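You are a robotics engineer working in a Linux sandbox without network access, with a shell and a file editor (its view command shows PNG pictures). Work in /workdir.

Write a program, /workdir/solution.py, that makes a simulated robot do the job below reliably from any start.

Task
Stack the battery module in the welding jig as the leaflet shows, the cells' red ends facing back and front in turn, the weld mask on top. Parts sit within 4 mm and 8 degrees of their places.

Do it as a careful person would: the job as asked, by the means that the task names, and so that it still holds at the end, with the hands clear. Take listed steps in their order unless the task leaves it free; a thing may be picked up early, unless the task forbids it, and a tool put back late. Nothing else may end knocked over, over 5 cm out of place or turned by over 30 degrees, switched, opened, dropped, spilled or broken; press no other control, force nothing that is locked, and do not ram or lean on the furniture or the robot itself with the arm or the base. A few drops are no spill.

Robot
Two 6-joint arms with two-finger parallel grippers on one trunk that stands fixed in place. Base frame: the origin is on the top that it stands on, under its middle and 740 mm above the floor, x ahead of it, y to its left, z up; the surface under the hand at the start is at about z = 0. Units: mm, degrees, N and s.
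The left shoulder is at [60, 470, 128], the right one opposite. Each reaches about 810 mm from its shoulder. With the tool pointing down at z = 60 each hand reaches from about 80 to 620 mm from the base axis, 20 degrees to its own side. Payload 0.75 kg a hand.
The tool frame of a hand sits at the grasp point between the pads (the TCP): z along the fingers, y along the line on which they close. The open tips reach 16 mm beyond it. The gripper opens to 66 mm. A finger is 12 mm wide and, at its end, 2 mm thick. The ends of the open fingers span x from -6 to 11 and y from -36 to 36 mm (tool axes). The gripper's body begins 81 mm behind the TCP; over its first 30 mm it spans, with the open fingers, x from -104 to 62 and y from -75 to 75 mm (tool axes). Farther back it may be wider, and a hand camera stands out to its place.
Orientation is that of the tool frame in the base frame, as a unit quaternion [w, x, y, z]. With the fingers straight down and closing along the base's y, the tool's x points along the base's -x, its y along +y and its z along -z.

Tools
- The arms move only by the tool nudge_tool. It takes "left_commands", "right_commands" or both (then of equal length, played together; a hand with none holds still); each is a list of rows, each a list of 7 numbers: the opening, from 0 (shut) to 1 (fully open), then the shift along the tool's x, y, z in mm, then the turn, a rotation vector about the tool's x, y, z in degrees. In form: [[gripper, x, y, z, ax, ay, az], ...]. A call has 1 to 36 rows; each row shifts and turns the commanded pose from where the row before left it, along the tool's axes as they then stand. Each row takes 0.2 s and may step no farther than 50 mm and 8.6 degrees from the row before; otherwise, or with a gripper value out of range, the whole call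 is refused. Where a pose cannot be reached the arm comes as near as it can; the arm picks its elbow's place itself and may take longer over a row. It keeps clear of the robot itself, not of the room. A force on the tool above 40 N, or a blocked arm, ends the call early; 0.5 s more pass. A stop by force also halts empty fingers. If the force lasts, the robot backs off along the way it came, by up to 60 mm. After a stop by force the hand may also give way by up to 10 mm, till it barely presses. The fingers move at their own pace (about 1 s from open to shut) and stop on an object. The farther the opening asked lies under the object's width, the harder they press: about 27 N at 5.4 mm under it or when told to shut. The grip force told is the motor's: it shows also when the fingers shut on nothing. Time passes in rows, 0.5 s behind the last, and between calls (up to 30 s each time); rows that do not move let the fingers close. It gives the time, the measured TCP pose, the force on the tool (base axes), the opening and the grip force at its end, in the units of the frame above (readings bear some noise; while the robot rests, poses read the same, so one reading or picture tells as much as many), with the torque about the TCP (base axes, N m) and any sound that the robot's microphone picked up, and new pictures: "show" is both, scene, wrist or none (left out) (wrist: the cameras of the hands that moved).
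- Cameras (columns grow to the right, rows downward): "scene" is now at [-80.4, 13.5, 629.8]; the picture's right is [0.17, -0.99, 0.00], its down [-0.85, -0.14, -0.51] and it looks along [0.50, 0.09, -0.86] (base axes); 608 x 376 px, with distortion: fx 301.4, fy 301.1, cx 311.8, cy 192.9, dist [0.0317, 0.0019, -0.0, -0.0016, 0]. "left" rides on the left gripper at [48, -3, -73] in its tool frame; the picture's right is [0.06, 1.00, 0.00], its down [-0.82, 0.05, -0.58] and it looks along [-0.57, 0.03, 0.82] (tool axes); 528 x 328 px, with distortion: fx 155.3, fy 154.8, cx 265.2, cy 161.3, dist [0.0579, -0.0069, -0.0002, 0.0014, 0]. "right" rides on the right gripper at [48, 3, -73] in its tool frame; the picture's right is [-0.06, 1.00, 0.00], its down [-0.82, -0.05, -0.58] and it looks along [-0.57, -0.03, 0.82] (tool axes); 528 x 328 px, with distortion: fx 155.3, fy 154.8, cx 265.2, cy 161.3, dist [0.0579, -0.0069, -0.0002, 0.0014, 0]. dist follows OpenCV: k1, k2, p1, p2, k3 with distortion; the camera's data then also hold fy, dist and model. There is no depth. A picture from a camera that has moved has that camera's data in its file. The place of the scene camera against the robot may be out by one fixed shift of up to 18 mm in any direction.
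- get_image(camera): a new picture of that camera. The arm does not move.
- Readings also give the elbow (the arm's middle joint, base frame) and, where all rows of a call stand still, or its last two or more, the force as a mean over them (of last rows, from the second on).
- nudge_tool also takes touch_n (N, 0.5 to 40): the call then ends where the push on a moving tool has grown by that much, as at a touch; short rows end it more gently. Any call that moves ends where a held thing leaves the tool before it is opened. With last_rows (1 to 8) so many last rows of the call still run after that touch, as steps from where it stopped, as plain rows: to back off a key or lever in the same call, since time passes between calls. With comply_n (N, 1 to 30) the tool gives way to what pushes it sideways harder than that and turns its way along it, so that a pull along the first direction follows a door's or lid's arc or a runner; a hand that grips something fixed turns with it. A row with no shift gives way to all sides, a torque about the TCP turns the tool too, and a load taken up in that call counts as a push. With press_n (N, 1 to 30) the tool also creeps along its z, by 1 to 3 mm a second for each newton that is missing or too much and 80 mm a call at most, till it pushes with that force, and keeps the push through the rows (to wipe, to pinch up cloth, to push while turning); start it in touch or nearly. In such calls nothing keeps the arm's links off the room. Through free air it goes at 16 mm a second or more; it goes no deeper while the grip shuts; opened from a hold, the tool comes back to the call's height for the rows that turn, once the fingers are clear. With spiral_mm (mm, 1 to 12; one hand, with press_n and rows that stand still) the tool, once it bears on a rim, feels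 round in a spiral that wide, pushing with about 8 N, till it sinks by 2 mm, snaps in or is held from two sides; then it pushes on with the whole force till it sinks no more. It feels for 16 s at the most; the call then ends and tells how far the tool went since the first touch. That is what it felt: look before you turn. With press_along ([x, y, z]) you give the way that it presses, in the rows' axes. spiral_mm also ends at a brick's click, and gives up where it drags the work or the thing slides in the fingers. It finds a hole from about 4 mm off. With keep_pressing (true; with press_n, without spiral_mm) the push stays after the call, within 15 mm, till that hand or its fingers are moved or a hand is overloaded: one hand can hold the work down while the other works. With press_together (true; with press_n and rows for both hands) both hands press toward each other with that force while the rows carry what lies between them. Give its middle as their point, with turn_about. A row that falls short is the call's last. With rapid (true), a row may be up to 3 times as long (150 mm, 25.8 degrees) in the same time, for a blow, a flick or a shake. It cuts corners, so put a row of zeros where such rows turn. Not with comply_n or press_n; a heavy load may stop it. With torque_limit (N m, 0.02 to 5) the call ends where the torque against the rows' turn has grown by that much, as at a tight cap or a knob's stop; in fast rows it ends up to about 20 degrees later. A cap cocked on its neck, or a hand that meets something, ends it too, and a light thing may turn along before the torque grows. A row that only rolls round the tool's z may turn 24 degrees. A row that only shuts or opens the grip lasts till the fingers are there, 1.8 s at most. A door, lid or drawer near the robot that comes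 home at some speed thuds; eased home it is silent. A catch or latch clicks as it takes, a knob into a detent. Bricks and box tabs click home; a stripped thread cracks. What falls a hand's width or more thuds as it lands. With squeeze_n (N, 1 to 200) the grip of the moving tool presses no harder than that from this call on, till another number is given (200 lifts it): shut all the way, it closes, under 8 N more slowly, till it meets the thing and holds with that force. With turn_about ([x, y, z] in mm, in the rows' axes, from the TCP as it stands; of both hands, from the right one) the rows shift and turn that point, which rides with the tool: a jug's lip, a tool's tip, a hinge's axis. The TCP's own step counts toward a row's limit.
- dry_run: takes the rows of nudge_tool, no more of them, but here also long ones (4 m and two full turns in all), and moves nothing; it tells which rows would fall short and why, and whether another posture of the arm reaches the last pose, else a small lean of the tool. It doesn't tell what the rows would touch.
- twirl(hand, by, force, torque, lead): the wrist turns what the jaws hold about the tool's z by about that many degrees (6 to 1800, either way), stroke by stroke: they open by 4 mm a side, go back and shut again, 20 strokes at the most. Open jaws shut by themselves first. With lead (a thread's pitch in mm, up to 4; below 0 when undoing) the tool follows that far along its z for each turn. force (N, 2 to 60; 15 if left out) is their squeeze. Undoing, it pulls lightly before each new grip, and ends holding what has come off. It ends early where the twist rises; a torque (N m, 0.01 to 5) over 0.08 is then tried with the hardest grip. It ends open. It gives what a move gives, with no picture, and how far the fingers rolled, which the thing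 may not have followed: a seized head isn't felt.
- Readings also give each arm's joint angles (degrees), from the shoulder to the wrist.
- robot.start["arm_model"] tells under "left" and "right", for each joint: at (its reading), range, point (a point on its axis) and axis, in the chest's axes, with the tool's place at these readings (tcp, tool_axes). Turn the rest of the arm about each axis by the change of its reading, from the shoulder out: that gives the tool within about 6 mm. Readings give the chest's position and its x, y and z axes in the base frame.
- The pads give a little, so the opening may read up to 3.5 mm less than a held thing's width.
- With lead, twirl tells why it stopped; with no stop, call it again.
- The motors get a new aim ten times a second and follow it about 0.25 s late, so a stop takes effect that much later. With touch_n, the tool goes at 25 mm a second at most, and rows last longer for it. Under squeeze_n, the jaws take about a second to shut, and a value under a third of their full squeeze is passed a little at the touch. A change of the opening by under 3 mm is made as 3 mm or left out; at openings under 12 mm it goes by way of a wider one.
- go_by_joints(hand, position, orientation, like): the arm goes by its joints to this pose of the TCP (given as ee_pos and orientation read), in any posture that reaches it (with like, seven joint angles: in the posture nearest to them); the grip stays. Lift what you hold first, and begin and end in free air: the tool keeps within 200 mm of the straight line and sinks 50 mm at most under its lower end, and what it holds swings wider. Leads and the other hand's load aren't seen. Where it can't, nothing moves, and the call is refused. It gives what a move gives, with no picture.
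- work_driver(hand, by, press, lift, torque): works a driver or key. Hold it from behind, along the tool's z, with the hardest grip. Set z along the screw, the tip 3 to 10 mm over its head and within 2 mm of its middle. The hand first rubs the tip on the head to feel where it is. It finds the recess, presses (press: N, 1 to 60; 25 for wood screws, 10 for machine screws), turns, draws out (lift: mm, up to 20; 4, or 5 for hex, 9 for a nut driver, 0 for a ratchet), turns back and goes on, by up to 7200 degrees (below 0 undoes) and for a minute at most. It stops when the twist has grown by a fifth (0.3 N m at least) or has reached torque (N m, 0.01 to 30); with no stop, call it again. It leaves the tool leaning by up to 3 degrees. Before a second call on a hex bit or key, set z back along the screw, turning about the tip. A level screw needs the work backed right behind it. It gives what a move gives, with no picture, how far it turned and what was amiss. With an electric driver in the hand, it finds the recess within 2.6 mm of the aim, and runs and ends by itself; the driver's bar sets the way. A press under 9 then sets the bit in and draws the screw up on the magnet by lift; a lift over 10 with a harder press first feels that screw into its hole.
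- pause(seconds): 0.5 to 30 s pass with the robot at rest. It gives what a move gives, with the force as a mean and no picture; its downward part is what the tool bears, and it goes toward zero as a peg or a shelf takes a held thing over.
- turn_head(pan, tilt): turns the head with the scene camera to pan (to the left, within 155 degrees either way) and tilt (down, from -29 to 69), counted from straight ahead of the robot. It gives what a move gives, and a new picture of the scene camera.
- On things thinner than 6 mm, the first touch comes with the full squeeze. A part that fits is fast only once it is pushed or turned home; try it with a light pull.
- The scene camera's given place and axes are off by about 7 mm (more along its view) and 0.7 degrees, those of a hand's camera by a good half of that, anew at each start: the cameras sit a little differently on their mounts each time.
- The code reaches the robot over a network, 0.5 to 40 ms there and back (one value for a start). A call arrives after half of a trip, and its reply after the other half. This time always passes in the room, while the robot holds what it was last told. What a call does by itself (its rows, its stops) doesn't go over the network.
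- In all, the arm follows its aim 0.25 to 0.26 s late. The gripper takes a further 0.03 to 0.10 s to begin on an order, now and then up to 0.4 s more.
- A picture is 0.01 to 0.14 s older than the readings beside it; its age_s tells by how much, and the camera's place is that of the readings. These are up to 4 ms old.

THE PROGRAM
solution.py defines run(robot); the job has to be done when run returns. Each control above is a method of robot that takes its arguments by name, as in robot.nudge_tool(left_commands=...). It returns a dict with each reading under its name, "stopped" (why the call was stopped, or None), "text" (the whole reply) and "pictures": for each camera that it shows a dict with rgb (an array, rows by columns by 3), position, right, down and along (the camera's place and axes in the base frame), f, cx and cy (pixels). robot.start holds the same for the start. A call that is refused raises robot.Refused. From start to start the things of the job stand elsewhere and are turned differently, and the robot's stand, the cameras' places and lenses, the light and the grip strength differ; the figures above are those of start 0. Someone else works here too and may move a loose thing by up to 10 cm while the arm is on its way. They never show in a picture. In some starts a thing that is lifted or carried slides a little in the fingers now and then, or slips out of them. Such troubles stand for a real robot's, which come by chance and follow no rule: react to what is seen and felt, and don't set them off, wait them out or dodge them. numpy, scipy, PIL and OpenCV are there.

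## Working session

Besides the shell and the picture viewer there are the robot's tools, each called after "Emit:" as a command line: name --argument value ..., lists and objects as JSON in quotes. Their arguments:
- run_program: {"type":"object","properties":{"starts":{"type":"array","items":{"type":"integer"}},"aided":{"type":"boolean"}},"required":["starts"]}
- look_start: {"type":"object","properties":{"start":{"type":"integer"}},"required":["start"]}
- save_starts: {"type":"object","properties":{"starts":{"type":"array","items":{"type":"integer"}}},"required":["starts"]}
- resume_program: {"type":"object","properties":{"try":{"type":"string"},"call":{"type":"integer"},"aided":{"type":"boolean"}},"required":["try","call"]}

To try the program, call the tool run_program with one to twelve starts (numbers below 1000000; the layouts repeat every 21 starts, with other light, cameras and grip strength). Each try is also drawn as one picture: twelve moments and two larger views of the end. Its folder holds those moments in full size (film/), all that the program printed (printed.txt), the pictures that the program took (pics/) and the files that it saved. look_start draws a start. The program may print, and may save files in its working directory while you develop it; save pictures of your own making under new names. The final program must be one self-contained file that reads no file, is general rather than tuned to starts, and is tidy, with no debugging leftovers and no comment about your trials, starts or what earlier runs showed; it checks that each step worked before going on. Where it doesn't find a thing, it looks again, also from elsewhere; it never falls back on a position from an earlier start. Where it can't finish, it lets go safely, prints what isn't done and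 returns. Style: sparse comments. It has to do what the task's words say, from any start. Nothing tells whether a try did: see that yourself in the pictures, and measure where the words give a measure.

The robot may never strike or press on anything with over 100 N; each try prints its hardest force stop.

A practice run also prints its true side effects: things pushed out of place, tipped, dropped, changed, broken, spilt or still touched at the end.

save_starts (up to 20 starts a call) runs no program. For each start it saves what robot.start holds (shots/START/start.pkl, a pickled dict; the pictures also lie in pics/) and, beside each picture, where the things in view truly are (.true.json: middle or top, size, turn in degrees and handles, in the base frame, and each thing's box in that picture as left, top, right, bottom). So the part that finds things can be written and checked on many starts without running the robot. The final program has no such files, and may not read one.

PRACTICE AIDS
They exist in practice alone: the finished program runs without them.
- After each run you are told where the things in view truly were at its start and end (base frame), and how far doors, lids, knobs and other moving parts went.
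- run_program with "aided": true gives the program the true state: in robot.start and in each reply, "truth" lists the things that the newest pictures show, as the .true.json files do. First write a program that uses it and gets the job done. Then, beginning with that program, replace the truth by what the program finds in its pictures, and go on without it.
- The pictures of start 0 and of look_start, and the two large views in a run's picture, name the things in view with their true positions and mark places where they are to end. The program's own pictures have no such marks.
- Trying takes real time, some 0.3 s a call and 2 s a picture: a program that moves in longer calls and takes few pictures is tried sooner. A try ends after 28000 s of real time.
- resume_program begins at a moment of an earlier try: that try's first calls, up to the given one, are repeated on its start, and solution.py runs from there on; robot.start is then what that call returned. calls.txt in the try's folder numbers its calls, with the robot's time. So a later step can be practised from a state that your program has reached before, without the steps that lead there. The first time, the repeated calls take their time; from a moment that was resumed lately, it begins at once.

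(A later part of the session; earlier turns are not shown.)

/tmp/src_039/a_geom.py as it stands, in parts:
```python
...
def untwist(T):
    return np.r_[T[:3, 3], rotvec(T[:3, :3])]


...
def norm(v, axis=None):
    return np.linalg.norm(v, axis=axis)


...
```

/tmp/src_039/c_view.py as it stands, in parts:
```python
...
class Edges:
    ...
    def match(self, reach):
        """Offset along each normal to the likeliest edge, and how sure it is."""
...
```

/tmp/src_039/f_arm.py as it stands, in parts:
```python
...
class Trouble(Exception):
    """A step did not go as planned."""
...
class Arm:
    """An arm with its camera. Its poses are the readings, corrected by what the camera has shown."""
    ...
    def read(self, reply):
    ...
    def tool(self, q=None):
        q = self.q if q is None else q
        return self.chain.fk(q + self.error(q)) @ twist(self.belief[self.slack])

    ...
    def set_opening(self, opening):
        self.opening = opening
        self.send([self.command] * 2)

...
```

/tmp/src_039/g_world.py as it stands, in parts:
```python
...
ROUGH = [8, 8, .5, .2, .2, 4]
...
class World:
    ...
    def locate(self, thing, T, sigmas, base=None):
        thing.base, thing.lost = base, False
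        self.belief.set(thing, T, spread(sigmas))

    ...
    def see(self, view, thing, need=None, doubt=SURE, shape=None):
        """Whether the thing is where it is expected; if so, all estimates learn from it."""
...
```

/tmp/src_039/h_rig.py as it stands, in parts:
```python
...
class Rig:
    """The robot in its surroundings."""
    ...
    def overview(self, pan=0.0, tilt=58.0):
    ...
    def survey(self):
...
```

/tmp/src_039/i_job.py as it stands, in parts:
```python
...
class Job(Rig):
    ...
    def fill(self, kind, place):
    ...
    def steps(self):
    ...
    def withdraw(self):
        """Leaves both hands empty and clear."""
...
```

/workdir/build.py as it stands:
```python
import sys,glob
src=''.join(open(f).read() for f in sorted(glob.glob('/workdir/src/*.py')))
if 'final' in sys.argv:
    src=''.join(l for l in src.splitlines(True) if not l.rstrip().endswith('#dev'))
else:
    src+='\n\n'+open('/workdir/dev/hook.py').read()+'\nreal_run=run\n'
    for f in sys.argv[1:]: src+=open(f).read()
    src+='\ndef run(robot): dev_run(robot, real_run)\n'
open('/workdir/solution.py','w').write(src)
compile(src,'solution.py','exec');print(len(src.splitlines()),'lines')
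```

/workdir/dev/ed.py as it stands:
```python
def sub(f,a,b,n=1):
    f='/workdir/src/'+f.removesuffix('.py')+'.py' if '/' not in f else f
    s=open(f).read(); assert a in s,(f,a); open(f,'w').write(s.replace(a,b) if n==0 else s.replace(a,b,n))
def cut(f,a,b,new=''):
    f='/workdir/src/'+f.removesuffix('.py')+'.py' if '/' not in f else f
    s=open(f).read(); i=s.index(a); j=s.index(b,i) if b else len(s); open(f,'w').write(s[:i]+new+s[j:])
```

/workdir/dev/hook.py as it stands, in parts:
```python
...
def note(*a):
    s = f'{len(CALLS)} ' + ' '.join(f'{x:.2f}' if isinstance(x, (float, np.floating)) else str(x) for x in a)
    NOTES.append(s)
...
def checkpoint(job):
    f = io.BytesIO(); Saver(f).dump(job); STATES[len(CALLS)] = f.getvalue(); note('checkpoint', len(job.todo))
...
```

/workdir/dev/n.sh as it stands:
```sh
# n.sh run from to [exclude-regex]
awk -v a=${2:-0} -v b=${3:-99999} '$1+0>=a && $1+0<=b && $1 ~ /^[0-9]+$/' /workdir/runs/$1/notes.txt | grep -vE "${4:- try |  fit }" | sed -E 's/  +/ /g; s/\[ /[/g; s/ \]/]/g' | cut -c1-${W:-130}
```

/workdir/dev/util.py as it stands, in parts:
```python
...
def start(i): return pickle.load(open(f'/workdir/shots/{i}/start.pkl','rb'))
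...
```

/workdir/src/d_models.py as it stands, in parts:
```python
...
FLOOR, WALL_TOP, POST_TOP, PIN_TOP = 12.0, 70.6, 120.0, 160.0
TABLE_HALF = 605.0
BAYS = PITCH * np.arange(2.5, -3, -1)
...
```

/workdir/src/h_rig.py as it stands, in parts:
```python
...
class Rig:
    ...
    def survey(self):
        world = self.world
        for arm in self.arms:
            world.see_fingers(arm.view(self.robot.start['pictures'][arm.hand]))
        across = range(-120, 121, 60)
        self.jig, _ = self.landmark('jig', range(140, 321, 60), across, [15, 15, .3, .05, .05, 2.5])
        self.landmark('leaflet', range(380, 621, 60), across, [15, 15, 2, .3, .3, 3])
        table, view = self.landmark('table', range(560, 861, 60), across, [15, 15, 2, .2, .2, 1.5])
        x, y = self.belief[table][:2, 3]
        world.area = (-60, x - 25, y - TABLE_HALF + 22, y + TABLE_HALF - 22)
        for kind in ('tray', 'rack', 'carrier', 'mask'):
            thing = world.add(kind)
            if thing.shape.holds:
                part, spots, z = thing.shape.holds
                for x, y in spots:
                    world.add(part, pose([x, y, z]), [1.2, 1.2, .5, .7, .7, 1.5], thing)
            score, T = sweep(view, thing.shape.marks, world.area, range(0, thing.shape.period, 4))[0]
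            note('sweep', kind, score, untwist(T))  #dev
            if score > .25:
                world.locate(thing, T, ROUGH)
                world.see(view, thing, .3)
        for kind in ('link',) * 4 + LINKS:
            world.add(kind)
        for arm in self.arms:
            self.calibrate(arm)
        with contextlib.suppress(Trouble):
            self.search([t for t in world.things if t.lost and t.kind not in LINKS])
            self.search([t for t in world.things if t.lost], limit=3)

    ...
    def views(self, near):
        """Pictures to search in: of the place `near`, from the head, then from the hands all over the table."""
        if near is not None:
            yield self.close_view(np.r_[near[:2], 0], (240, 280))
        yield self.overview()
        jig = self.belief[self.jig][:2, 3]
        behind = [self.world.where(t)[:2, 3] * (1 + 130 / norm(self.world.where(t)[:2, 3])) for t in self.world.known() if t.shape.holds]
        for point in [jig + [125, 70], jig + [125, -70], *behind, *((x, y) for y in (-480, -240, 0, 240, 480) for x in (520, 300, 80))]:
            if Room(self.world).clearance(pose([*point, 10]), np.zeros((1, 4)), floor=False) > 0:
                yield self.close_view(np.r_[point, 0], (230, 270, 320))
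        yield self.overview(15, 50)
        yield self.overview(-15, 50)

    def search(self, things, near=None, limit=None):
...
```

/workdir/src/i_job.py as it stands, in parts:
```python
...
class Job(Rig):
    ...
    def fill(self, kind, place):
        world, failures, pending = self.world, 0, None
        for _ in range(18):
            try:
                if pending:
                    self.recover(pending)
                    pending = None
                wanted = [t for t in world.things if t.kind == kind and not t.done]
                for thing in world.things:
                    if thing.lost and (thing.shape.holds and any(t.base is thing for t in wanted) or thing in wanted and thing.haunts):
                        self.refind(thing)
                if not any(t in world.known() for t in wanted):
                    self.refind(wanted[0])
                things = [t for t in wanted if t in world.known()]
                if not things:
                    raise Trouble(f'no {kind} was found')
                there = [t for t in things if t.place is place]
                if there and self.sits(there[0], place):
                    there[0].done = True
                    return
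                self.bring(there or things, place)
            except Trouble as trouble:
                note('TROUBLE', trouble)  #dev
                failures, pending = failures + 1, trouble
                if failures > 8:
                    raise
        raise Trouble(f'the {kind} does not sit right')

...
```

```bash
cd /workdir; cat src/f_arm.py; cat dev/hook.py
```

```text
# ---------------------------------------------------------------- arms and head

MOUNT = {'left': pose([48, -3, -72.5], rot([-28.0, -26.4, 83.63])), 'right': pose([48, 3, -73], rot([-26.85, -28.5, 90.22]))}
SLACK = spread([.5, .5, .6, .2, .2, .15])
OPEN = 66.0
BAND = np.array([.27, .75, .2, .1, .08, .28])
SAG = np.array([0, .18, 0, 0, 0, 0])
FINGER_OUTLINE = np.array([[10, 1.5, 15.9], [10, 0, 16.6], [-.2, -.6, 15], [-22.6, 5.5, -51.5], [-22, 70, -55],
                           [20, 70, -45], [21.5, 36, -35], [19.8, 23.4, -34.4]])


class Trouble(Exception):
    """A step did not go as planned."""


class Unreached(Trouble):
    """The arm stopped short of its goal without touching anything."""


class Missing(Trouble):
    def __init__(self, thing):
        super().__init__(f'the {thing.kind} is not where it should be')
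        self.thing = thing


def finger_shape(width):
    s = Shape(2.0)
    for e in (-1, 1):
        for a, b, out, step in (((10, 1.5, 15.9), (18.4, 20.1, -26.8), (1, 0, 0), 2), ((8, -.1, 16.3), (1.8, -.4, 15.3), (0, 0, 1), 1),
                                ((.6, -.4, 16.1), (-20.3, 4.9, -44.8), (-1, 0, 0), 2), ((6.2, 7.4, -55.2), (17.9, 7.65, -55.1), (0, 0, 1), 1),
                                ((12.4, 6.3, -43.9), (20.2, 7.3, -52.3), (-1, 0, 0), 1), ((8.5, 5.5, -29.9), (11.2, 5.9, -41.6), (-1, 0, 0), 1)):
            a, b = ((np.array(p) + [0, width / 2, 0]) * [1, e, 1] for p in (a, b))
            s.line(a, b, out, DARK, trim=1, step=step)
    return s.done()


def hand_balls(width):
    """Fingers, cameras, body and wrist as balls (x, y, z, radius) in the tool's frame."""
    balls = [(x, e * (width / 2 + y), 16 - u, 0) for u in range(0, 53, 4) for e in (-1, 1)
             for x in np.linspace(-.335 * u, 10 + .195 * u, 3) for y in np.linspace(.09 * u, 2 + .43 * u, 2 + u // 20)]
    balls += [(x, e * (width / 2 + 17), z, 12) for x in (-12, 10) for z in (-48, -62, -76) for e in (-1, 1)]
    balls += [(x, y, z, r) for x, z, r in ((52, -78, 16), (-99, -132, 23)) for y in (-12, 12)]
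    balls += [(x, y, z, 13) for x in np.linspace(-91, 49, 8) for y in np.linspace(-62, 62, 7) for z in (-94, -112)]
    balls += [(x, y, -135, 22) for x in (-18, 18) for y in (-85, -60, 60, 85)]
    return np.array(balls + [(0, 0, -150, 55), (0, 0, -205, 50)], float)


WIDE_HAND = hand_balls(OPEN)


class Arm:
    """An arm with its camera. Its poses are the readings, corrected by what the camera has shown."""

    def __init__(self, robot, hand, belief):
        self.robot, self.hand, self.belief = robot, hand, belief
        self.chain = Chain(robot.start['arm_model'][hand], np.array(robot.start['chest position'], float))
        self.shoulder = self.chain.point[1]
        self.offset, self.flex, self.slack, self.mount = ((hand, k) for k in ('offset', 'flex', 'slack', 'mount'))
        belief.set(self.mount, MOUNT[hand], spread([2.5, 2.5, 4, .3, .3, .3]))
        belief.set(self.offset, np.zeros(6), spread([1, 1, 1.3, 2.2, 2, 2.2]))
        belief.set(self.flex, np.array([0, 0, 0, .3, .4, .4]), spread([0, .04, .08, .3, .3, .3]))
        belief.set(self.slack, np.zeros(6), SLACK)
        self.read(robot.start)
        self.pictured, self.opening, self.parked, self.touching = self.q, OPEN, False, False
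        self.held = self.grip = None
        # A sliding joint trails its command by its band of friction, on the side it came from.
        self.band, self.side, self.command = BAND.copy(), np.zeros(6), self.q

    def read(self, reply):
        w, x, y, z = reply[self.hand + '_orientation']
        T = pose(reply[self.hand + '_ee_pos'], Rotation.from_quat([x, y, z, w]).as_matrix())
        q = np.array(reply[self.hand + '_joint angles'], float)[JOINTS]
        T[:3, :3] = rigid(T[:3, :3] + self.chain.fk(q)[:3, :3])
        fine = self.chain.solve(T, q)
        self.q = q if fine is None else fine
        self.width = reply[self.hand + '_gripper_width']

    def error(self, q):
        return self.belief[self.offset] + self.belief[self.flex] * self.chain.torque(q)

    def tool(self, q=None):
        q = self.q if q is None else q
        return self.chain.fk(q + self.error(q)) @ twist(self.belief[self.slack])

    def joints_for(self, T, near=None):
        q = self.chain.ik(T @ inv(twist(self.belief[self.slack])), near)
        if q is not None:
            q = q - self.error(q - self.belief[self.offset])
            return q if (q > self.chain.low - 1).all() and (q < self.chain.high + 1).all() and q[2] > 13 else None

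    def view(self, pic):
        view = View(pic)
        view.call = len(CALLS)  #dev
        view.source, view.q, view.width, view.mount = self, self.q, self.width, self.belief[self.mount]
        way = untwist(inv(self.chain.fk(self.pictured)) @ self.chain.fk(self.q))
        self.belief.fade(self.slack, np.exp(-norm(way[:3]) / 250 - norm(way[3:]) / 90 - .01), SLACK)
        self.pictured = self.q
        for e in (-1, 1):
            X = (FINGER_OUTLINE + [0, self.width / 2, 0]) * [1, e, 1]
            X = np.concatenate([np.linspace(a, b, 12) for a, b in zip(X, np.roll(X, -1, 0))])
            uv = view.project(apply(inv(view.mount), X))
            cv2.fillPoly(view.hidden, [np.round(uv).astype(np.int32)], 1)
        view.hidden = cv2.dilate(view.hidden, np.ones((5, 5)))
        view.hidden[int(view.c[1] + .3 * view.f[1]):] = 1
        view.T = self.camera(view)[0]
        return view

    def sway(self, q, key):
        """How a pose that is kept in the tool's frame hangs on the estimated errors."""
        J, A = self.chain.jacobian(q + self.error(q))[1], adjoint(inv(self.belief[key]))
        return [(self.offset, A @ J), (self.flex, A @ J * self.chain.torque(q)), (self.slack, A), (key, np.eye(6))]

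    def camera(self, view):
        return self.tool(view.q) @ self.belief[self.mount], self.sway(view.q, self.mount)

    def rows(self, commands):
        poses = [self.chain.fk(q) for q in (self.command, *commands)]
        return [[self.opening / OPEN, *map(float, untwist(inv(a) @ b))] for a, b in zip(poses, poses[1:])]

    def refused(self, joints):
        """Which of these joint positions the robot would stop short of."""
        rows = self.rows([*np.linspace(self.command, joints[0], 5)[1:], *joints])
        try:
            short = re.search(r'fall short: row ([\d, ]+)', self.robot.dry_run(**{self.hand + '_commands': rows})['text'])
        except self.robot.Refused:
            short = None
        return np.isin(np.arange(len(joints)) + 5, [int(n) for n in re.findall(r'\d+', short[1])] if short else [])

    def send(self, commands, **options):
        parts = [int(max(norm(row[1:4]) / 45, norm(row[4:]) / 7.8)) + 2 for row in self.rows(commands)]
        commands = [q for a, b, n in zip((self.command, *commands), commands, parts) for q in np.linspace(a, b, n)[1:]]
        rows = self.rows(commands)
        for i in range(0, len(rows), 36):
            try:
                reply = self.robot.nudge_tool(**{self.hand + '_commands': rows[i:i + 36]}, **options)
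            except self.robot.Refused as refusal:
                raise Trouble(f'a move was refused: {refusal}')
            self.read(reply)
            self.command = commands[min(i + 36, len(rows)) - 1]
            note_arm(self)  #dev
            why = reply['stopped'] or next((key for key in reply if 'out of reach' in key), None)
            if why:
                self.command, self.side, self.touching = self.q, np.zeros(6), False
                raise (Trouble if reply['stopped'] else Unreached)(f'the {self.hand} arm stopped: {why}')
        return reply

    def look(self):
        return self.view(self.send([self.command], show='wrist')['pictures'][self.hand])

    def set_opening(self, opening):
        self.opening = opening
        self.send([self.command] * 2)

    def aim(self):
        return self.command - self.side * self.band

    def follow(self, path):
        """Moves through joint positions, a row for each, leading each joint by its friction."""
        commands, last = [], self.aim()
        for q in path:
            moved = np.abs(q - last) > .04
            self.side, last = np.where(moved, np.sign(q - last), self.side), np.where(moved, q, last)
            commands.append(q + self.side * self.band)
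        self.send(commands)

    def rebase(self):
        """In free air, what lies between command and arm is sag; moves then count from where the arm is."""
        if not self.touching:
            self.command = self.q + self.side * self.band

    def travel(self, nodes, speed=30.0):
        """Moves through the nodes at up to `speed` mm a row, starting and ending gently."""
        self.rebase()
        fine = [self.aim()]
        for q in nodes:
            fine += list(np.linspace(fine[-1], q, int(np.abs(q - fine[-1]).max() / 2) + 2)[1:])
        fine, poses = np.array(fine), [self.chain.fk(q) for q in fine]
        steps = np.array([untwist(inv(a) @ b) for a, b in zip(poses, poses[1:])])
        rows = np.r_[0, np.cumsum(np.maximum(norm(steps[:, :3], 1) / speed, norm(steps[:, 3:], 1) / (.2 * speed)) + 1e-9)]
        pace = np.ones(1)
        while pace.sum() < rows[-1]:
            k = np.arange(len(pace) + 1)
            pace = np.minimum(1, np.minimum(.3 + .35 * k, .15 + .3 * k[::-1]))
        at = np.cumsum(pace) / pace.sum() * rows[-1]
        path = np.array([np.interp(at, rows, column) for column in fine.T]).T
        self.follow([q - SAG * (self.chain.torque(q) - self.chain.torque(fine[0])) for q in path])

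    def line(self, start, goal):
        """Joint positions along the straight line between two poses."""
        shift, turn = goal[:3, 3] - start[:3, 3], rotvec(goal[:3, :3] @ start[:3, :3].T)
        nodes = [self.q]
        for s in np.linspace(0, 1, int(norm(shift) / 8 + norm(turn) / 4) + 2)[1:]:
            nodes.append(self.joints_for(pose(start[:3, 3] + s * shift, rot(s * turn) @ start[:3, :3]), nodes[-1]))
            if nodes[-1] is None:
                raise Unreached('a pose is out of reach')
        return nodes[1:]

    def move(self, goal, speed=14.0):
        self.travel(self.line(self.tool(self.aim() if self.touching else self.q), goal), speed)

    def rise(self, height):
        """Goes straight up, or as far as the arm reaches; returns how far."""
        here = self.tool()
        for h in np.arange(height, 1, -3):
            if self.joints_for(raised(here, h), self.q) is not None:
                with contextlib.suppress(Unreached):
                    self.move(raised(here, h), 8)
                break
        return self.tool()[2, 3] - here[2, 3]

    def miss(self, goal, point):
        here = self.tool()
        return np.r_[apply(goal, point) - apply(here, point), rotvec(goal[:3, :3] @ here[:3, :3].T)]

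    def effect(self, point):
        """How the joints shift a point of the tool and turn it, in the base's axes."""
        T, J = self.chain.jacobian(self.q + self.error(self.q))
        return np.kron(np.eye(2), T[:3, :3]) @ adjoint(pose(-np.asarray(point))) @ J

    def settle(self, goal, point=TIPS, across=.6, height=1.2, turn=.7, tries=8):
        """Brings a point of the tool to its place in the goal pose, always coming down on it with the shoulder."""
        limit = np.array([across, across, height, turn, turn, turn])
        self.rebase()
        for attempt in range(tries):
            miss, J = self.miss(goal, point) / limit, self.effect(point) / limit[:, None]
            note('    try', attempt, miss * limit)  #dev
            if np.abs(miss).max() < 1:
                return True
            best = np.inf
            for used in ([1, 2, 4], [0, 1, 2, 4], [1, 2, 4, 5], [0, 1, 2, 4, 5], [0, 1, 2, 3, 4, 5], [0], [5], [0, 5], [0, 3, 5]):
                dq = np.zeros(6)
                dq[used] = np.linalg.lstsq(J[:, used], miss, rcond=None)[0]
                cost = (np.maximum(np.abs(miss - J @ dq) - .5, 0) ** 2).sum() + .03 * len(used) + .1 * (3 in used)
                if cost < best:
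                    best, step = cost, dq * (.7 if attempt else 1)
            before, side, aim = self.q, self.side, self.aim() + step
            hop = np.array([0, .55, 0, 0, 0, 0]) if step[1] and step[1] < .4 else 0
            self.follow([aim - hop] * 2 + [aim - hop / 2, aim] if np.any(hop) else np.linspace(self.aim(), aim, 3)[1:])
            self.band += .15 * (step - self.q + before) * self.side * (self.side * side < 0) * [1, 1, 0, 0, 0, 1]
            self.band = np.clip(self.band, .5 * BAND, 1.5 * BAND)
        return np.abs(self.miss(goal, point) / limit).max() < 1

    def plunge(self, depth, point):
        """A short, quick move straight down, with no joint turning back."""
        J = self.effect(point)
        step = np.linalg.solve(J, [0, 0, -depth, 0, 0, 0])
        least = .035 * depth
        if step[1] < least:
            step[:] = 0
            step[1] = least
            step[[2, 4]] = np.linalg.lstsq(J[:3, [2, 4]], [0, 0, -depth] - least * J[:3, 1], rcond=None)[0]
        self.touching = True
        self.follow([self.aim() + step])

    def relax(self):
        """Takes the command back to where the arm is, so that it presses on nothing."""
        self.side, self.touching = np.zeros(6), False
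        self.send(np.linspace(self.command, self.q, 4)[1:])


class Head:
    def __init__(self, robot, belief):
        self.robot, self.belief = robot, belief

    def look(self, pan=0.0, tilt=58.0):
        view = View(self.robot.turn_head(pan=pan, tilt=tilt)['pictures']['scene'])
        self.belief.set(self, view.T, spread([10, 10, 12, .6, .6, .6]))
        view.source = self
        view.call = len(CALLS)  #dev
        return view

    def camera(self, view):
        return self.belief[self], [(self, np.eye(6))]
import pickle, time, traceback, os
np.set_printoptions(precision=1, suppress=True, linewidth=200)
CALLS, NOTES, FITS, ARMS = [], [], [], []
def note(*a):
    s = f'{len(CALLS)} ' + ' '.join(f'{x:.2f}' if isinstance(x, (float, np.floating)) else str(x) for x in a)
    NOTES.append(s)
def note_fit(view, thing, fit):
    d = untwist(inv(fit.guess) @ fit.T)
    r = dict(call=view.call, cam=getattr(view.source, 'hand', 'scene'), kind=thing.kind, held=bool(thing.holder), score=fit.score, seen=fit.seen, T=fit.T, guess=fit.guess,
             prior=fit.prior, cov=fit.cov, C=view.T.copy(), width=view.width, mount=view.mount, others=[(next(k for k, v in SHAPES.items() if v is s), T) for s, T in fit.others],
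             hidden=np.packbits(view.hidden))
    if hasattr(fit, 'edges'): r.update(uv=fit.edges.uv.astype('float32'), offset=fit.offset.astype('float32'))
    FITS.append(r)
    note('  fit', len(FITS) - 1, thing.kind, 'held' if thing.holder else '', fit.score, int(fit.seen), d, 'chi', float(np.sqrt(d @ np.linalg.solve(fit.prior, d))))
def note_arm(arm):
    ARMS.append(dict(call=len(CALLS), hand=arm.hand, q=arm.q.copy(), command=np.array(arm.command), side=arm.side.copy(), band=arm.band.copy(), tool=arm.tool()))
import io
class Saver(pickle.Pickler):
    def persistent_id(self, o):
        if isinstance(o, type) and globals().get(o.__name__) is o: return ('cls', o.__name__)
        if isinstance(o, Shape): return ('shape', next(k for k, v in SHAPES.items() if v is o))
        if isinstance(o, Grip): return ('grip', next((k, v.grips.index(o)) for k, v in SHAPES.items() if o in v.grips))
        if isinstance(o, Recorder) or type(o).__name__ == 'Fake': return ('robot', 0)
def checkpoint(job):
    f = io.BytesIO(); Saver(f).dump(job); STATES[len(CALLS)] = f.getvalue(); note('checkpoint', len(job.todo))
def restore(data, robot):
    class Loader(pickle.Unpickler):
        def persistent_load(self, p): return globals()[p[1]] if p[0] == 'cls' else SHAPES[p[1]] if p[0] == 'shape' else SHAPES[p[1][0]].grips[p[1][1]] if p[0] == 'grip' else robot
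    return Loader(io.BytesIO(data)).load()
STATES = {}
class Recorder:
    def __init__(self, robot):
        self.inner, self.start, self.Refused = robot, robot.start, robot.Refused
    def __getattr__(self, name):
        f = getattr(self.inner, name)
        def call(**k):
            r = f(**k)
            d = {a: b for a, b in r.items() if a not in ('pictures',)}
            d['pictures'] = {c: {a: b for a, b in p.items() if a != 'rgb'} for c, p in r.get('pictures', {}).items()}
            CALLS.append((name, k, d))
            if r.get('stopped'): note('STOPPED', r['stopped'])
            return r
        return call
def dev_run(robot, main):
    t = time.time(); c = time.process_time()
    try:
        main(Recorder(robot))
    except Exception:
        note(traceback.format_exc()); print(traceback.format_exc()[-120:])
    print('calls', len(CALLS), 'wall', int(time.time() - t), 'cpu', int(time.process_time() - c))
    open('notes.txt', 'w').write('\n'.join(NOTES) + '\n')
    start = dict(robot.start); start['pictures'] = {c: {a: b for a, b in p.items() if a != 'rgb'} for c, p in start.get('pictures', {}).items()}
    pickle.dump(dict(calls=CALLS, fits=FITS, arms=ARMS, start=start, states=STATES), open('log.pkl', 'wb'))
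```

```bash
cd /workdir; for r in runs/035_* runs/039_* runs/031_*; do echo -n "$(basename $r): "; grep -A1 ' sweep ' $r/notes.txt | grep -v '^--' | awk '{if ($2=="sweep") printf "%s %s ", $3, $4; else if ($2=="fit") printf "(%s %s) ", $5, $6}'; echo; done
```

```text
035_start85: tray 0.75 (0.65 92) rack 0.72 (0.63 71) carrier 1.00 (0.59 230) mask 1.00 (0.83 179) 
035_start86: tray 0.62 (0.70 81) rack 0.70 (0.59 61) carrier 0.99 (0.63 242) mask 1.00 (0.67 137) 
035_start87: tray 0.62 (0.77 85) rack 0.72 (0.55 66) carrier 0.97 (0.56 230) mask 1.00 (0.69 147) 
035_start88: tray 0.66 (0.77 85) rack 0.73 (0.61 65) carrier 0.99 (0.56 223) mask 1.00 (0.71 162) 
035_start89: tray 0.68 (0.74 99) rack 0.78 (0.61 76) carrier 0.97 (0.64 294) mask 1.00 (0.79 174) 
035_start90: tray 0.66 (0.68 82) rack 0.71 (0.63 58) carrier 1.00 (0.61 228) mask 1.00 (0.75 141) 
035_start91: tray 0.65 (0.76 86) rack 0.73 (0.60 62) carrier 0.99 (0.62 264) mask 1.00 (0.71 149) 
035_start92: tray 0.51 (0.78 76) rack 0.72 (0.64 55) carrier 0.98 (0.54 207) mask 1.00 (0.66 128) 
035_start93: tray 0.66 (0.74 88) rack 0.68 (0.59 64) carrier 0.96 (0.57 169) mask 1.00 (0.72 183) 
035_start94: tray 0.72 (0.69 86) rack 0.70 (0.60 57) carrier 1.00 (0.60 238) mask 1.00 (0.81 160) 
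035_start95: tray 0.65 (0.71 76) rack 0.72 (0.60 57) carrier 0.99 (0.50 196) mask 1.00 (0.75 157) 
035_start96: tray 0.74 (0.65 95) rack 0.68 (0.55 57) carrier 1.00 (0.66 313) mask 1.00 (0.73 183) 
039_start100: tray 0.66 (0.71 91) rack 0.71 (0.57 65) carrier 1.00 (0.53 225) mask 0.99 (0.69 177) 
039_start101: tray 0.62 (0.67 84) rack 0.72 (0.58 62) carrier 1.00 (0.64 262) mask 1.00 (0.74 165) 
039_start102: tray 0.76 (0.66 104) rack 0.71 (0.57 75) carrier 0.99 (0.63 324) mask 0.63 (0.00 24) 
039_start103: tray 0.77 (0.77 91) rack 0.73 (0.59 61) carrier 0.99 (0.60 241) mask 1.00 (0.85 184) 
039_start105: tray 0.60 (0.77 89) rack 0.77 (0.60 75) carrier 1.00 (0.59 258) mask 1.00 (0.75 163) 
039_start106: tray 0.75 (0.63 80) rack 0.72 (0.59 63) carrier 0.99 (0.55 194) mask 0.97 (0.80 158) 
039_start107: tray 0.62 (0.70 84) rack 0.72 (0.59 62) carrier 1.00 (0.64 252) mask 1.00 (0.69 143) 
039_start108: tray 0.65 (0.73 91) rack 0.74 (0.53 69) carrier 0.99 (0.57 249) mask 1.00 (0.67 159) 
039_start109: tray 0.71 (0.74 100) rack 0.71 (0.59 73) carrier 1.00 (0.60 263) mask 1.00 (0.74 194) 
039_start97: tray 0.61 (0.75 94) rack 0.72 (0.61 69) carrier 0.99 (0.60 297) mask 1.00 (0.70 160) 
039_start98: tray 0.63 (0.72 85) rack 0.74 (0.60 64) carrier 0.97 (0.56 222) mask 1.00 (0.79 160) 
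039_start99: tray 0.62 (0.69 86) rack 0.73 (0.57 64) carrier 1.00 (0.59 230) mask 0.98 (0.68 168) 
031_start52: tray 0.75 (0.69 91) rack 0.71 (0.57 61) carrier 1.00 (0.59 249) mask 1.00 (0.76 168) 
031_start58: tray 0.56 (0.76 74) rack 0.66 (0.64 53) carrier 1.00 (0.51 180) mask 0.99 (0.76 141) 
031_start59: tray 0.68 (0.71 82) rack 0.73 (0.62 60) carrier 1.00 (0.66 255) mask 1.00 (0.82 160) 
031_start63: tray 0.64 (0.74 99) rack 0.79 (0.61 79) carrier 1.00 (0.60 276) mask 1.00 (0.75 175) 
031_start64: tray 0.77 (0.67 89) rack 0.74 (0.63 70) carrier 1.00 (0.58 226) mask 1.00 (0.82 173) 
031_start65: tray 0.67 (0.71 85) rack 0.71 (0.59 63) carrier 1.00 (0.64 248) mask 1.00 (0.73 143) 
031_start66: tray 0.62 (0.75 83) rack 0.72 (0.58 63) carrier 0.99 (0.60 229) mask 1.00 (0.74 143) 
031_start70: tray 0.67 (0.75 90) rack 0.73 (0.60 67) carrier 0.97 (0.61 273) mask 1.00 (0.72 155) 
031_start71: tray 0.55 (0.75 85) rack 0.73 (0.63 62) carrier 1.00 (0.58 232) mask 1.00 (0.73 149) 
031_start73: tray 0.68 (0.70 73) rack 0.69 (0.60 50) carrier 1.00 (0.57 203) mask 1.00 (0.72 135) 
031_start74: tray 0.67 (0.72 84) rack 0.73 (0.60 62) carrier 0.99 (0.55 211) mask 1.00 (0.77 172) 
031_start75: tray 0.67 (0.73 80) rack 0.65 (0.54 52) carrier 1.00 (0.67 256) mask 1.00 (0.76 157) 
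```

```bash
cd /workdir/dev; cat > /tmp/e.py <<'EOF'
from ed import *
sub('h_rig', "world.area = (-60, x - 25,", "world.area = (x - TABLE_DEPTH + 20, x - 25,")
sub('d_models', "TABLE_HALF = 605.0", "TABLE_HALF, TABLE_DEPTH = 605.0, 825.0")
sub('h_rig', """                world.locate(thing, T, ROUGH)
                world.see(view, thing, .3)
""", """                world.locate(thing, T, ROUGH)
                thing.lost = not world.see(view, thing, .3)
""")
sub('h_rig', """        for point in [jig + [125, 70], jig + [125, -70], *behind, *((x, y) for y in (-480, -240, 0, 240, 480) for x in (520, 300, 80))]:
""", """        grid = [(self.world.area[1] - depth, y) for y in (-480, -240, 0, 240, 480) for depth in (190, 410, 630)]
        for point in [jig + [125, 70], jig + [125, -70], *behind, *grid]:
""")
sub('h_rig', """        yield self.overview(15, 50)
        yield self.overview(-15, 50)
""", """        for pan, tilt in ((0, 69), (15, 50), (-15, 50)):
            yield self.overview(pan, tilt)
""")
EOF
python /tmp/e.py; cd ..; grep -n 'leaflet\|table' runs/039_start10[0-3]/notes.txt | grep -v fit | head -12; W=170 bash dev/n.sh 039_start102 0 60 'try' | head -80
```

```text
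runs/039_start100/notes.txt:6:4 leaflet 0.81 150.00 [533.8  25.2   0.4   0.1  -0.4   0.4]
runs/039_start100/notes.txt:9:5 table 0.80 124.00 [751.9   9.9  -2.3   0.1   0.1   0.1]
runs/039_start101/notes.txt:6:4 leaflet 0.82 150.00 [507.6  20.8  -1.4   0.1   0.1   0.1]
runs/039_start101/notes.txt:9:5 table 0.78 123.77 [731.  -17.2  -6.2   0.2   0.5   0.4]
runs/039_start102/notes.txt:6:4 leaflet 0.83 150.00 [411.4 -47.1   2.2   0.   -0.2   0.1]
runs/039_start102/notes.txt:9:5 table 0.79 124.00 [638.5 -32.2  -0.2   0.   -0.1   0.3]
runs/039_start103/notes.txt:6:4 leaflet 0.82 147.00 [537.1  -1.3  -0.5  -0.   -0.1  -0.8]
runs/039_start103/notes.txt:9:5 table 0.83 124.00 [759.  -31.2  -3.5   0.    0.1   0.3]
0 fit 0 stand held 0.85 194 [0.9 0.3 -4. 0.2 0.3 0.1] chi 1.77
0 fit 1 stand held 0.81 193 [-2.4 3.2 4.1 -0. -0.2 -0.] chi 1.89
3 jig 0.63 290.08 [146.8 -33.3 3.4 0.1 -0.3 0.2]
3 fit 2 jig 0.63 290 [-0. 0. 3.5 0.1 -0.3 0.] chi 0.62
4 fit 3 jig 0.62 290 [2. 0.8 3.5 0.1 -0.3 -0.] chi 0.58
4 leaflet 0.83 150.00 [411.4 -47.1 2.2 0. -0.2 0.1]
4 fit 4 leaflet 0.83 150 [0. -0. 2.2 0. -0.2 -0.] chi 0.93
5 fit 5 jig 0.62 290 [2.9 1. 3.5 0.1 -0.3 -0.] chi 0.58
5 table 0.79 124.00 [638.5 -32.2 -0.2 0. -0.1 0.3]
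5 fit 6 table 0.82 119 [0.1 0.1 -0.3 0. -0.1 -0.] chi 0.32
5 sweep tray 0.76 [273. 269.8 0. 0. 0. 8.]
5 fit 7 tray 0.66 104 [1.8 -0.9 0.7 0. -0.1 -0.9] chi 0.62
5 sweep rack 0.71 [312. -318.2 0. 0. 0. 0.]
5 fit 8 rack 0.57 75 [5.4 -6.3 -0.3 0.1 -0. -1.] chi 1.00
5 sweep carrier 0.99 [6. -264.2 0. 0. 0. 172.]
5 fit 9 carrier 0.63 324 [1.3 0.1 0.6 0.1 -0. 1.3] chi 0.67
5 sweep mask 0.63 [351. -330.2 0. 0. 0. 4.]
5 fit 10 mask 0.00 24 [-1.1 -0. -0. 0. 0. -0.4] chi 0.16
7 fit 11 jig 0.53 355 [-2.5 -11.9 5. -1.8 -1.3 -2.6] chi 1.71
9 fit 12 jig 0.54 377 [3.7 -1. -1.5 -0.2 -0.6 0.2] chi 2.14
11 fit 13 jig 0.55 350 [-1.9 0.5 -0.1 -0.1 0.2 0.1] chi 1.89
13 fit 14 jig 0.60 304 [0.3 -2.9 0.9 -0.5 -0.2 0.1] chi 2.48
13 offsets left 4 [-0.5 -0.3 -0.2 0. 3.1 2.1] [141.9 -29.7 -0.1 -0. -0. 0.2]
16 fit 15 jig 0.48 350 [-3.9 -9.1 -3.8 -0.7 1.8 1.] chi 3.19
18 fit 16 jig 0.54 336 [1.5 2.4 0.9 0.5 0.1 0.4] chi 2.64
20 fit 17 jig 0.53 352 [-1.6 0.4 -0.2 0.1 0.1 -0.1] chi 1.71
22 fit 18 jig 0.58 303 [-1.5 2.6 1. 0.5 0.3 0.1] chi 2.42
22 offsets right 4 [1.9 0.3 -0.2 -3.2 -1. 3.5] [145.6 -30.4 -0.1 -0. -0. 0.5]
24 fit 19 jig 0.62 290 [1.2 -2.9 3.6 0.1 -0.3 -0.3] chi 0.80
24 leads link 1.00 [102. -288.2] link 1.00 [321. 2.8] link 0.99 [459. -324.2] link 0.98 [342. -117.2] link 0.91 [270. 458.8] link 0.81 [-48. 155.8] link 0.78 [-45. 290.8]
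26 confirm link 0 0.72 90.77 0.67 [104.7 -286.3 -0.6 0.1 -0. 30.2]
26 fit 20 link 0.72 90 [-0. 0. -0.4 0. -0. 0.] chi 0.41
29 confirm link 0 0.64 105.38 0.84 [321.9 6.1 0.4 -0.1 0.2 142.9]
29 fit 21 link 0.63 106 [-0. 0. 0.3 0.1 0.1 -0.1] chi 0.42
32 confirm link 0 0.67 118.70 0.57 [449.3 -322.4 -2.8 0.2 0.2 89.8]
32 fit 22 link 0.65 119 [-0.4 0.1 -2.1 0.1 0.1 -0.1] chi 2.20
34 confirm link 0 0.59 96.83 0.72 [338.9 -113.3 -0.9 0. 0. 48.3]
34 fit 23 link 0.59 96 [-0.1 -0. -0.6 0. 0. -0.] chi 0.58
37 confirm link 0 0.63 109.05 0.03 [260.3 452. 0.9 0.3 -0.1 -7.6]
37 confirm link 0 0.18 105.44 -0.24 [263.8 481.7 -0.7 0. 0. -6.3]
48 confirm link 0 0.27 96.57 -0.04 [-42.5 157.4 0.8 0.1 0. 1.]
48 confirm link 0 0.10 63.09 0.33 [-87.6 138.6 0.4 0. 0. 103.1]
52 confirm red link 0 0.64 101.19 1.00 [144.5 -361.4 0.9 0.2 -0. 144.5]
52 fit 24 red link 0.64 101 [0. 0.1 0.7 0.1 -0.1 -0.] chi 0.72
55 confirm link 0 0.32 103.29 -0.16 [-44.4 280.4 -0.2 -0. 0. 1.2]
55 confirm link 0 0.22 84.74 -0.00 [-77.1 248.8 0.8 0. 0. 0.7]Traceback (most recent call last):
  File "/tmp/e.py", line 1, in <module>
    from ed import *
ModuleNotFoundError: No module named 'ed'
```

```bash
cd /workdir/dev; PYTHONPATH=. python /tmp/e.py; cd ..; diff -r /tmp/src_039 src; grep -n TROUBLE runs/039_start105/notes.txt; W=170 bash dev/n.sh 039_start105 1170 1300 'try|confirm' | head -90
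```

```text
diff -r /tmp/src_039/d_models.py src/d_models.py
8c8
< TABLE_HALF = 605.0
---
> TABLE_HALF, TABLE_DEPTH = 605.0, 825.0
diff -r /tmp/src_039/h_rig.py src/h_rig.py
157c157
<         world.area = (-60, x - 25, y - TABLE_HALF + 22, y + TABLE_HALF - 22)
---
>         world.area = (x - TABLE_DEPTH + 20, x - 25, y - TABLE_HALF + 22, y + TABLE_HALF - 22)
168c168
<                 world.see(view, thing, .3)
---
>                 thing.lost = not world.see(view, thing, .3)
198c198,199
<         for point in [jig + [125, 70], jig + [125, -70], *behind, *((x, y) for y in (-480, -240, 0, 240, 480) for x in (520, 300, 80))]:
---
>         grid = [(self.world.area[1] - depth, y) for y in (-480, -240, 0, 240, 480) for depth in (190, 410, 630)]
>         for point in [jig + [125, 70], jig + [125, -70], *behind, *grid]:
201,202c202,203
<         yield self.overview(15, 50)
<         yield self.overview(-15, 50)
---
>         for pan, tilt in ((0, 69), (15, 50), (-15, 50)):
>             yield self.overview(pan, tilt)
268:237 TROUBLE a pose is out of reach
816:706 TROUBLE the link is not where it should be
1145:1228 TROUBLE the left arm stopped: stopped in row 18 (left hand): the held thing left the tool; the commanded pose is now the measured one
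1164:1259 TROUBLE the left arm stopped: stopped in row 7 (left hand): the held thing left the tool; the commanded pose is now the measured one
1215:1423 TROUBLE no mask was found
1238:1503 TROUBLE no mask was found
1263:1587 TROUBLE no mask was found
1287:1658 TROUBLE no mask was found
1312:1748 TROUBLE no mask was found
1335:1822 TROUBLE no mask was found
1360:1896 TROUBLE no mask was found
1172 fit 460 jig 0.62 108 [0.8 0.5 0.2 0.2 -0.4 -0.] chi 2.40
1172 fit 461 red link 0.58 56 [-0.2 0.2 -0.2 -0.2 -0.2 0.1] chi 0.60
1172 placed red link [-0.2 0.2 -0.2 -0.2 -0.2 0.1]
1172 checkpoint 1
1210 carry mask left [233.3 422.7 0.1 -0. -0. 168.6] lean 0.00 15.40 0.00 False
1213 fit 462 mask 0.77 233 [-1.2 -0.6 -0.7 -0.1 0.2 -0.2] chi 1.13
1215 fit 463 mask 0.72 208 [-0.2 0.3 -0.2 -0.1 0.1 -0.1] chi 1.02
1216 grip miss [-0.3 -0.2 -0.8 0. 0.2 -0.3]
1217 width 13.80
1219 fit 464 mask held 0.51 132 [-0. 0.3 -0.8 -0. 0.1 -0.2] chi 0.99
1219 depth 17.50 17.14
1219 put mask True [0. 0. 127.2 0. 0. 0.]
1228 STOPPED stopped in row 18 (left hand): the held thing left the tool; the commanded pose is now the measured one
1228 TROUBLE the left arm stopped: stopped in row 18 (left hand): the held thing left the tool; the commanded pose is now the measured one
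1232 leads mask 0.51 [327. 283.3] mask 0.38 [327. 238.3]
1238 fit 465 mask 0.68 184 [-1. 1.8 -3.1 -0. 0.6 -0.7] chi 1.22
1238 fit 466 mask 0.69 162 [-0. 0.2 0.2 -0.1 -0.2 0.] chi 0.56
1238 fit 467 mask 0.56 160 [0.5 0.5 0. 0.1 0.1 0.] chi 1.32
1238 tumble 0.97 [78.4 52.3 78.7] False [325.8 288.2 17.2] [-0. 0. 1.]
1248 carry mask left [325.8 288.2 0. -0. -0. 77.3] lean 0.00 15.40 0.00 False
1250 fit 468 mask 0.71 209 [-0.1 0.2 -0.7 0.2 0.1 0.1] chi 1.01
1252 fit 469 mask 0.66 188 [-0. 0.2 -0. 0. -0.1 -0.] chi 0.55
1255 grip miss [0.1 -0.5 -0.2 -0.2 0.1 -0.2]
1256 width 13.80
1258 fit 470 mask held 0.47 133 [-0. 0.7 -0.5 0.2 -0.1 0.] chi 0.84
1258 depth 17.50 19.13
1258 put mask True [0. 0. 127.2 0. 0. 0.]
1259 STOPPED stopped in row 7 (left hand): the held thing left the tool; the commanded pose is now the measured one
1259 TROUBLE the left arm stopped: stopped in row 7 (left hand): the held thing left the tool; the commanded pose is now the measured one
1263 leads mask 0.46 [330. 244.3] mask 0.32 [333. 283.3]
1277 fit 471 jig 0.57 178 [-7. -2.2 12.2 -0.1 0.4 0.2] chi 1.54
1277 leads mask 0.30 [282. 244.3] mask 0.28 [381. 190.3]
1283 tumble 0.54 [-0. -2.3 -0.] True [182.4 337.1 124.5] [-0.3 -0.9 0.3]
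1289 tumble 0.42 [-0. -11.8 -33.5] True [348.5 190. 198.7] [-0.3 -0.8 0.5]
1291 leads mask 0.32 [375. 106.3] mask 0.29 [378. 196.3]
1298 leads mask 0.20 [315. -25.7] mask 0.18 [351. -22.7]
```

```bash
cd /workdir; cat > dev/t_slips.py <<'EOF'
import glob,re,os
seen={}
for r in sorted(glob.glob('/workdir/runs/*')):
    f=r+'/notes.txt'
    if not os.path.exists(f): continue
    L=open(f).read().splitlines()
    if not any(' jig ' in l for l in L[:8]): continue
    kind=None; ev=[]
    for l in L:
        m=re.match(r'\d+ carry (black link|red link|\w+)',l)
        if m: kind=m[1]
        if 'TROUBLE' in l and ('left the tool' in l or 'slipped' in l): ev.append(kind+'@'+l.split()[0])
    p=open(r+'/printed.txt').read() if os.path.exists(r+'/printed.txt') else ''
    ok='Stopped' not in p and 'Traceback' not in p and 'Error' not in p
    n=os.path.basename(r)
    if int(n[:3])>=15: print(n,'ok' if ok else 'FAIL',ev, '' if ok else p[:110].replace('\n',' ')) if ev or not ok else None
    seen[n]=ev
print(len(seen), sum(bool(v) for v in seen.values()))
EOF
python dev/t_slips.py
```

```text
015_start24 ok ['cell@441'] 
016_start2 FAIL [] Stopped because the left arm stopped: stopped in row 22 (left hand): the force on the tool passed its limit at
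016_start9 FAIL [] Stopped because the right arm stopped: stopped in row 7 (right hand): the force on the tool passed its limit a
017_start22 FAIL [] Stopped because the right arm stopped: right hand out of reach, approached as far as the arm can. Not placed: 
017_start26 ok ['carrier@584'] 
017_start42 FAIL [] Stopped because the left arm stopped: left hand out of reach, approached as far as the arm can. Not placed: bl
017_start44 FAIL [] Stopped because the left arm stopped: left hand out of reach, approached as far as the arm can. Not placed: li
023_start31 FAIL ['cell@554'] Stopped because no cell was found. Not placed: cell, carrier, link, link, link, link, link, black link, red li
023_start33 FAIL ['black link@1432'] Stopped because no black link was found. Not placed: black link, red link, mask. calls 1812 wall 2518 cpu 231 
023_start43 FAIL [] Stopped because the right arm stopped: stopped in row 4 (right hand): the force on the tool passed its limit a
026_start18 ok ['cell@250'] 
026_start3 ok ['cell@2293'] 
027_start31 FAIL ['carrier@703'] Stopped because the mask cannot be put down. Not placed: mask. While withdrawing, the mask cannot be put down.
027_start43 FAIL [] Stopped because the carrier cannot be put down. Not placed: carrier, link, link, link, link, link, black link,
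027_start49 FAIL ['carrier@673'] Stopped because the link does not go in. Not placed: link, link, link, link, link, black link, red link, mask.
027_start50 ok ['carrier@635'] 
028_start31 FAIL ['cell@475'] Stopped because no hand can bring the cell to its place. Not placed: cell, carrier, link, link, link, link, li
028_start56 FAIL [] Stopped because the plate cannot be put down. Not placed: plate, plate, plate, cell, cell, cell, cell, cell, c
028_start57 ok ['mask@1027'] 
028_start67 FAIL [] Stopped because the right arm stopped: right hand out of reach, approached as far as the arm can. Not placed: 
031_start59 FAIL ['cell@439'] Stopped because no hand can bring the cell to its place. Not placed: cell, carrier, link, link, link, link, li
031_start75 ok ['cell@545', 'cell@560'] 
033_start80 ok ['plate@213'] 
033_start81 ok ['cell@582'] 
035_start91 ok ['cell@573'] 
039_start105 FAIL ['mask@1228', 'mask@1259'] Stopped because no mask was found. Not placed: mask. calls 1896 wall 4369 cpu 985 
039_start99 ok ['mask@1146'] 
108 18
```

```bash
cd /workdir; ls dev; cat dev/x_inj.py
```

```text
an7.pkl
an7.py
an7b.py
an7c.py
an7d.py
ba0.py
ba1.py
core.py
d.py
ed.py
ex_lib.py
ex_lib2.py
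fake.py
g_cell.py
g_fing.py
g_jig.py
g_leaf.py
g_parts.py
g_plate.py
hook.py
jig.pkl
kin.py
mkres.py
mkviews.py
mont.py
n.sh
off.py
pall.sh
sf.py
sum.sh
t_a.py
t_al.py
t_arr.py
t_base.py
t_base2.py
t_dbg.py
t_dry.py
t_dry2.py
t_dry3.py
t_dry4.py
t_end.py
t_flip.py
t_held.py
t_held2.py
t_held3.py
t_hit.py
t_leaf.py
t_links.py
t_lk.py
t_mc.py
t_mc2.py
t_mv.py
t_one.py
t_oor.py
t_plan.py
t_prof.py
t_q.py
t_sag.py
t_sag2.py
t_sag3.py
t_sh.py
t_slide.py
t_slips.py
t_stop.py
t_sw.py
t_sw2.py
t_sw3.py
t_sweep.py
t_table.py
t_tum.py
t_tum2.py
t_tum3.py
t_tum4.py
t_why.py
tools.py
util.py
views.pkl
x_drop.py
x_dry.py
x_fric.py
x_hard.py
x_inj.py
x_par.py
x_prof.py
x_res.py
x_set.py
x_spiral.py
x_sq.py
x_sq2.py
INJ = {}
_go, _follow = Rig.go, Arm.follow
def go(self, arm, T):
    k = arm.held and arm.held.kind
    if k and INJ['want'].get(len(self.todo)) and norm(arm.tool()[:2, 3] - T[:2, 3]) > 60:
        INJ['want'][len(self.todo)] = False; INJ['arm'] = arm
    try: return _go(self, arm, T)
    finally: INJ['arm'] = None
def follow(self, path):
    if INJ.get('arm') is not self: return _follow(self, path)
    INJ['arm'] = None
    _follow(self, path[:max(1, int(len(path) * INJ['rng'].uniform(0, 1)))])
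    note('DROP', self.held.kind, untwist(self.tool() @ self.belief[self.held]))
    self.set_opening(min(66, self.width + 8)); self.set_opening(0)
    raise Trouble('dropped')
Rig.go, Arm.follow = go, follow

def real_run(robot):
    job = Job(robot); job.survey(); job.todo = job.steps()
    rng = INJ['rng'] = np.random.default_rng(int(robot.start['left_ee_pos'][0] * 10) + int(robot.start['right_ee_pos'][1] * 10) % 1000)
    INJ['want'] = {int(k): True for k in (*rng.choice(range(10, 16), 2, replace=False), 9, *rng.choice(range(2, 9), 2, replace=False), 1)}
    fails = []
    while job.todo:
        checkpoint(job)
        try: job.fill(*job.todo[0])
        except Trouble as e:
            note('FAILED', job.todo[0][0], e); fails.append(job.todo[0][0]); job.withdraw()
            if job.todo[0][0] in ('plate', 'carrier'): break
        job.todo.pop(0)
    print('failed', fails)
    job.withdraw()
```

```bash
cd /workdir/dev; cat > /tmp/e.py <<'EOF'
from ed import *
sub('i_job', """                if not things:
                    raise Trouble(f'no {kind} was found')
""", """                if not things:
                    failures += 2
                    raise Trouble(f'no {kind} was found')
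""")
EOF
PYTHONPATH=. python /tmp/e.py
cat > x_inj2.py <<'EOF'
INJ = {}
_go, _follow, _rows = Rig.go, Arm.follow, Arm.rows
def go(self, arm, T):
    k = arm.held and arm.held.kind
    if k and INJ['want'].get(k) and norm(arm.tool()[:2, 3] - T[:2, 3]) > 60:
        INJ['want'][k] -= 1; INJ['arm'] = arm
    try: return _go(self, arm, T)
    finally: INJ['arm'] = None
def follow(self, path):
    if INJ.get('arm') is not self: return _follow(self, path)
    INJ['arm'] = None
    k = max(1, int(len(path) * INJ['rng'].uniform(0, 1)))
    INJ['open'] = min(66, self.width + 6) / 66
    _follow(self, path[:k + 1])
    note('DROP', self.held.kind, untwist(self.tool() @ self.belief[self.held]))
    INJ['open'] = None
    self.set_opening(min(66, self.width + 6)); self.set_opening(0)
    raise Trouble('dropped')
def rows(self, commands):
    r = _rows(self, commands)
    if INJ.get('open'):
        for x in r[-2:]: x[0] = INJ['open']
    return r
Rig.go, Arm.follow, Arm.rows = go, follow, rows

def real_run(robot):
    job = Job(robot); job.survey(); job.todo = job.steps()
    rng = INJ['rng'] = np.random.default_rng(int(robot.start['left_ee_pos'][0] * 10) + int(robot.start['right_ee_pos'][1] * 10) % 1000)
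    INJ['want'] = {'carrier': 2, 'mask': 3}
    fails = []
    while job.todo:
        checkpoint(job)
        try: job.fill(*job.todo[0])
        except Trouble as e:
            note('FAILED', job.todo[0][0], e); fails.append(job.todo[0][0]); job.withdraw()
            if job.todo[0][0] == 'plate': break
            if job.todo[0][0] == 'carrier': job.todo = job.todo[:1] + job.todo[-1:]
        job.todo.pop(0)
    print('failed', fails, INJ['want'])
    job.withdraw()
EOF
cd ..; python build.py dev/x_inj2.py
```

```text
2378 lines
```

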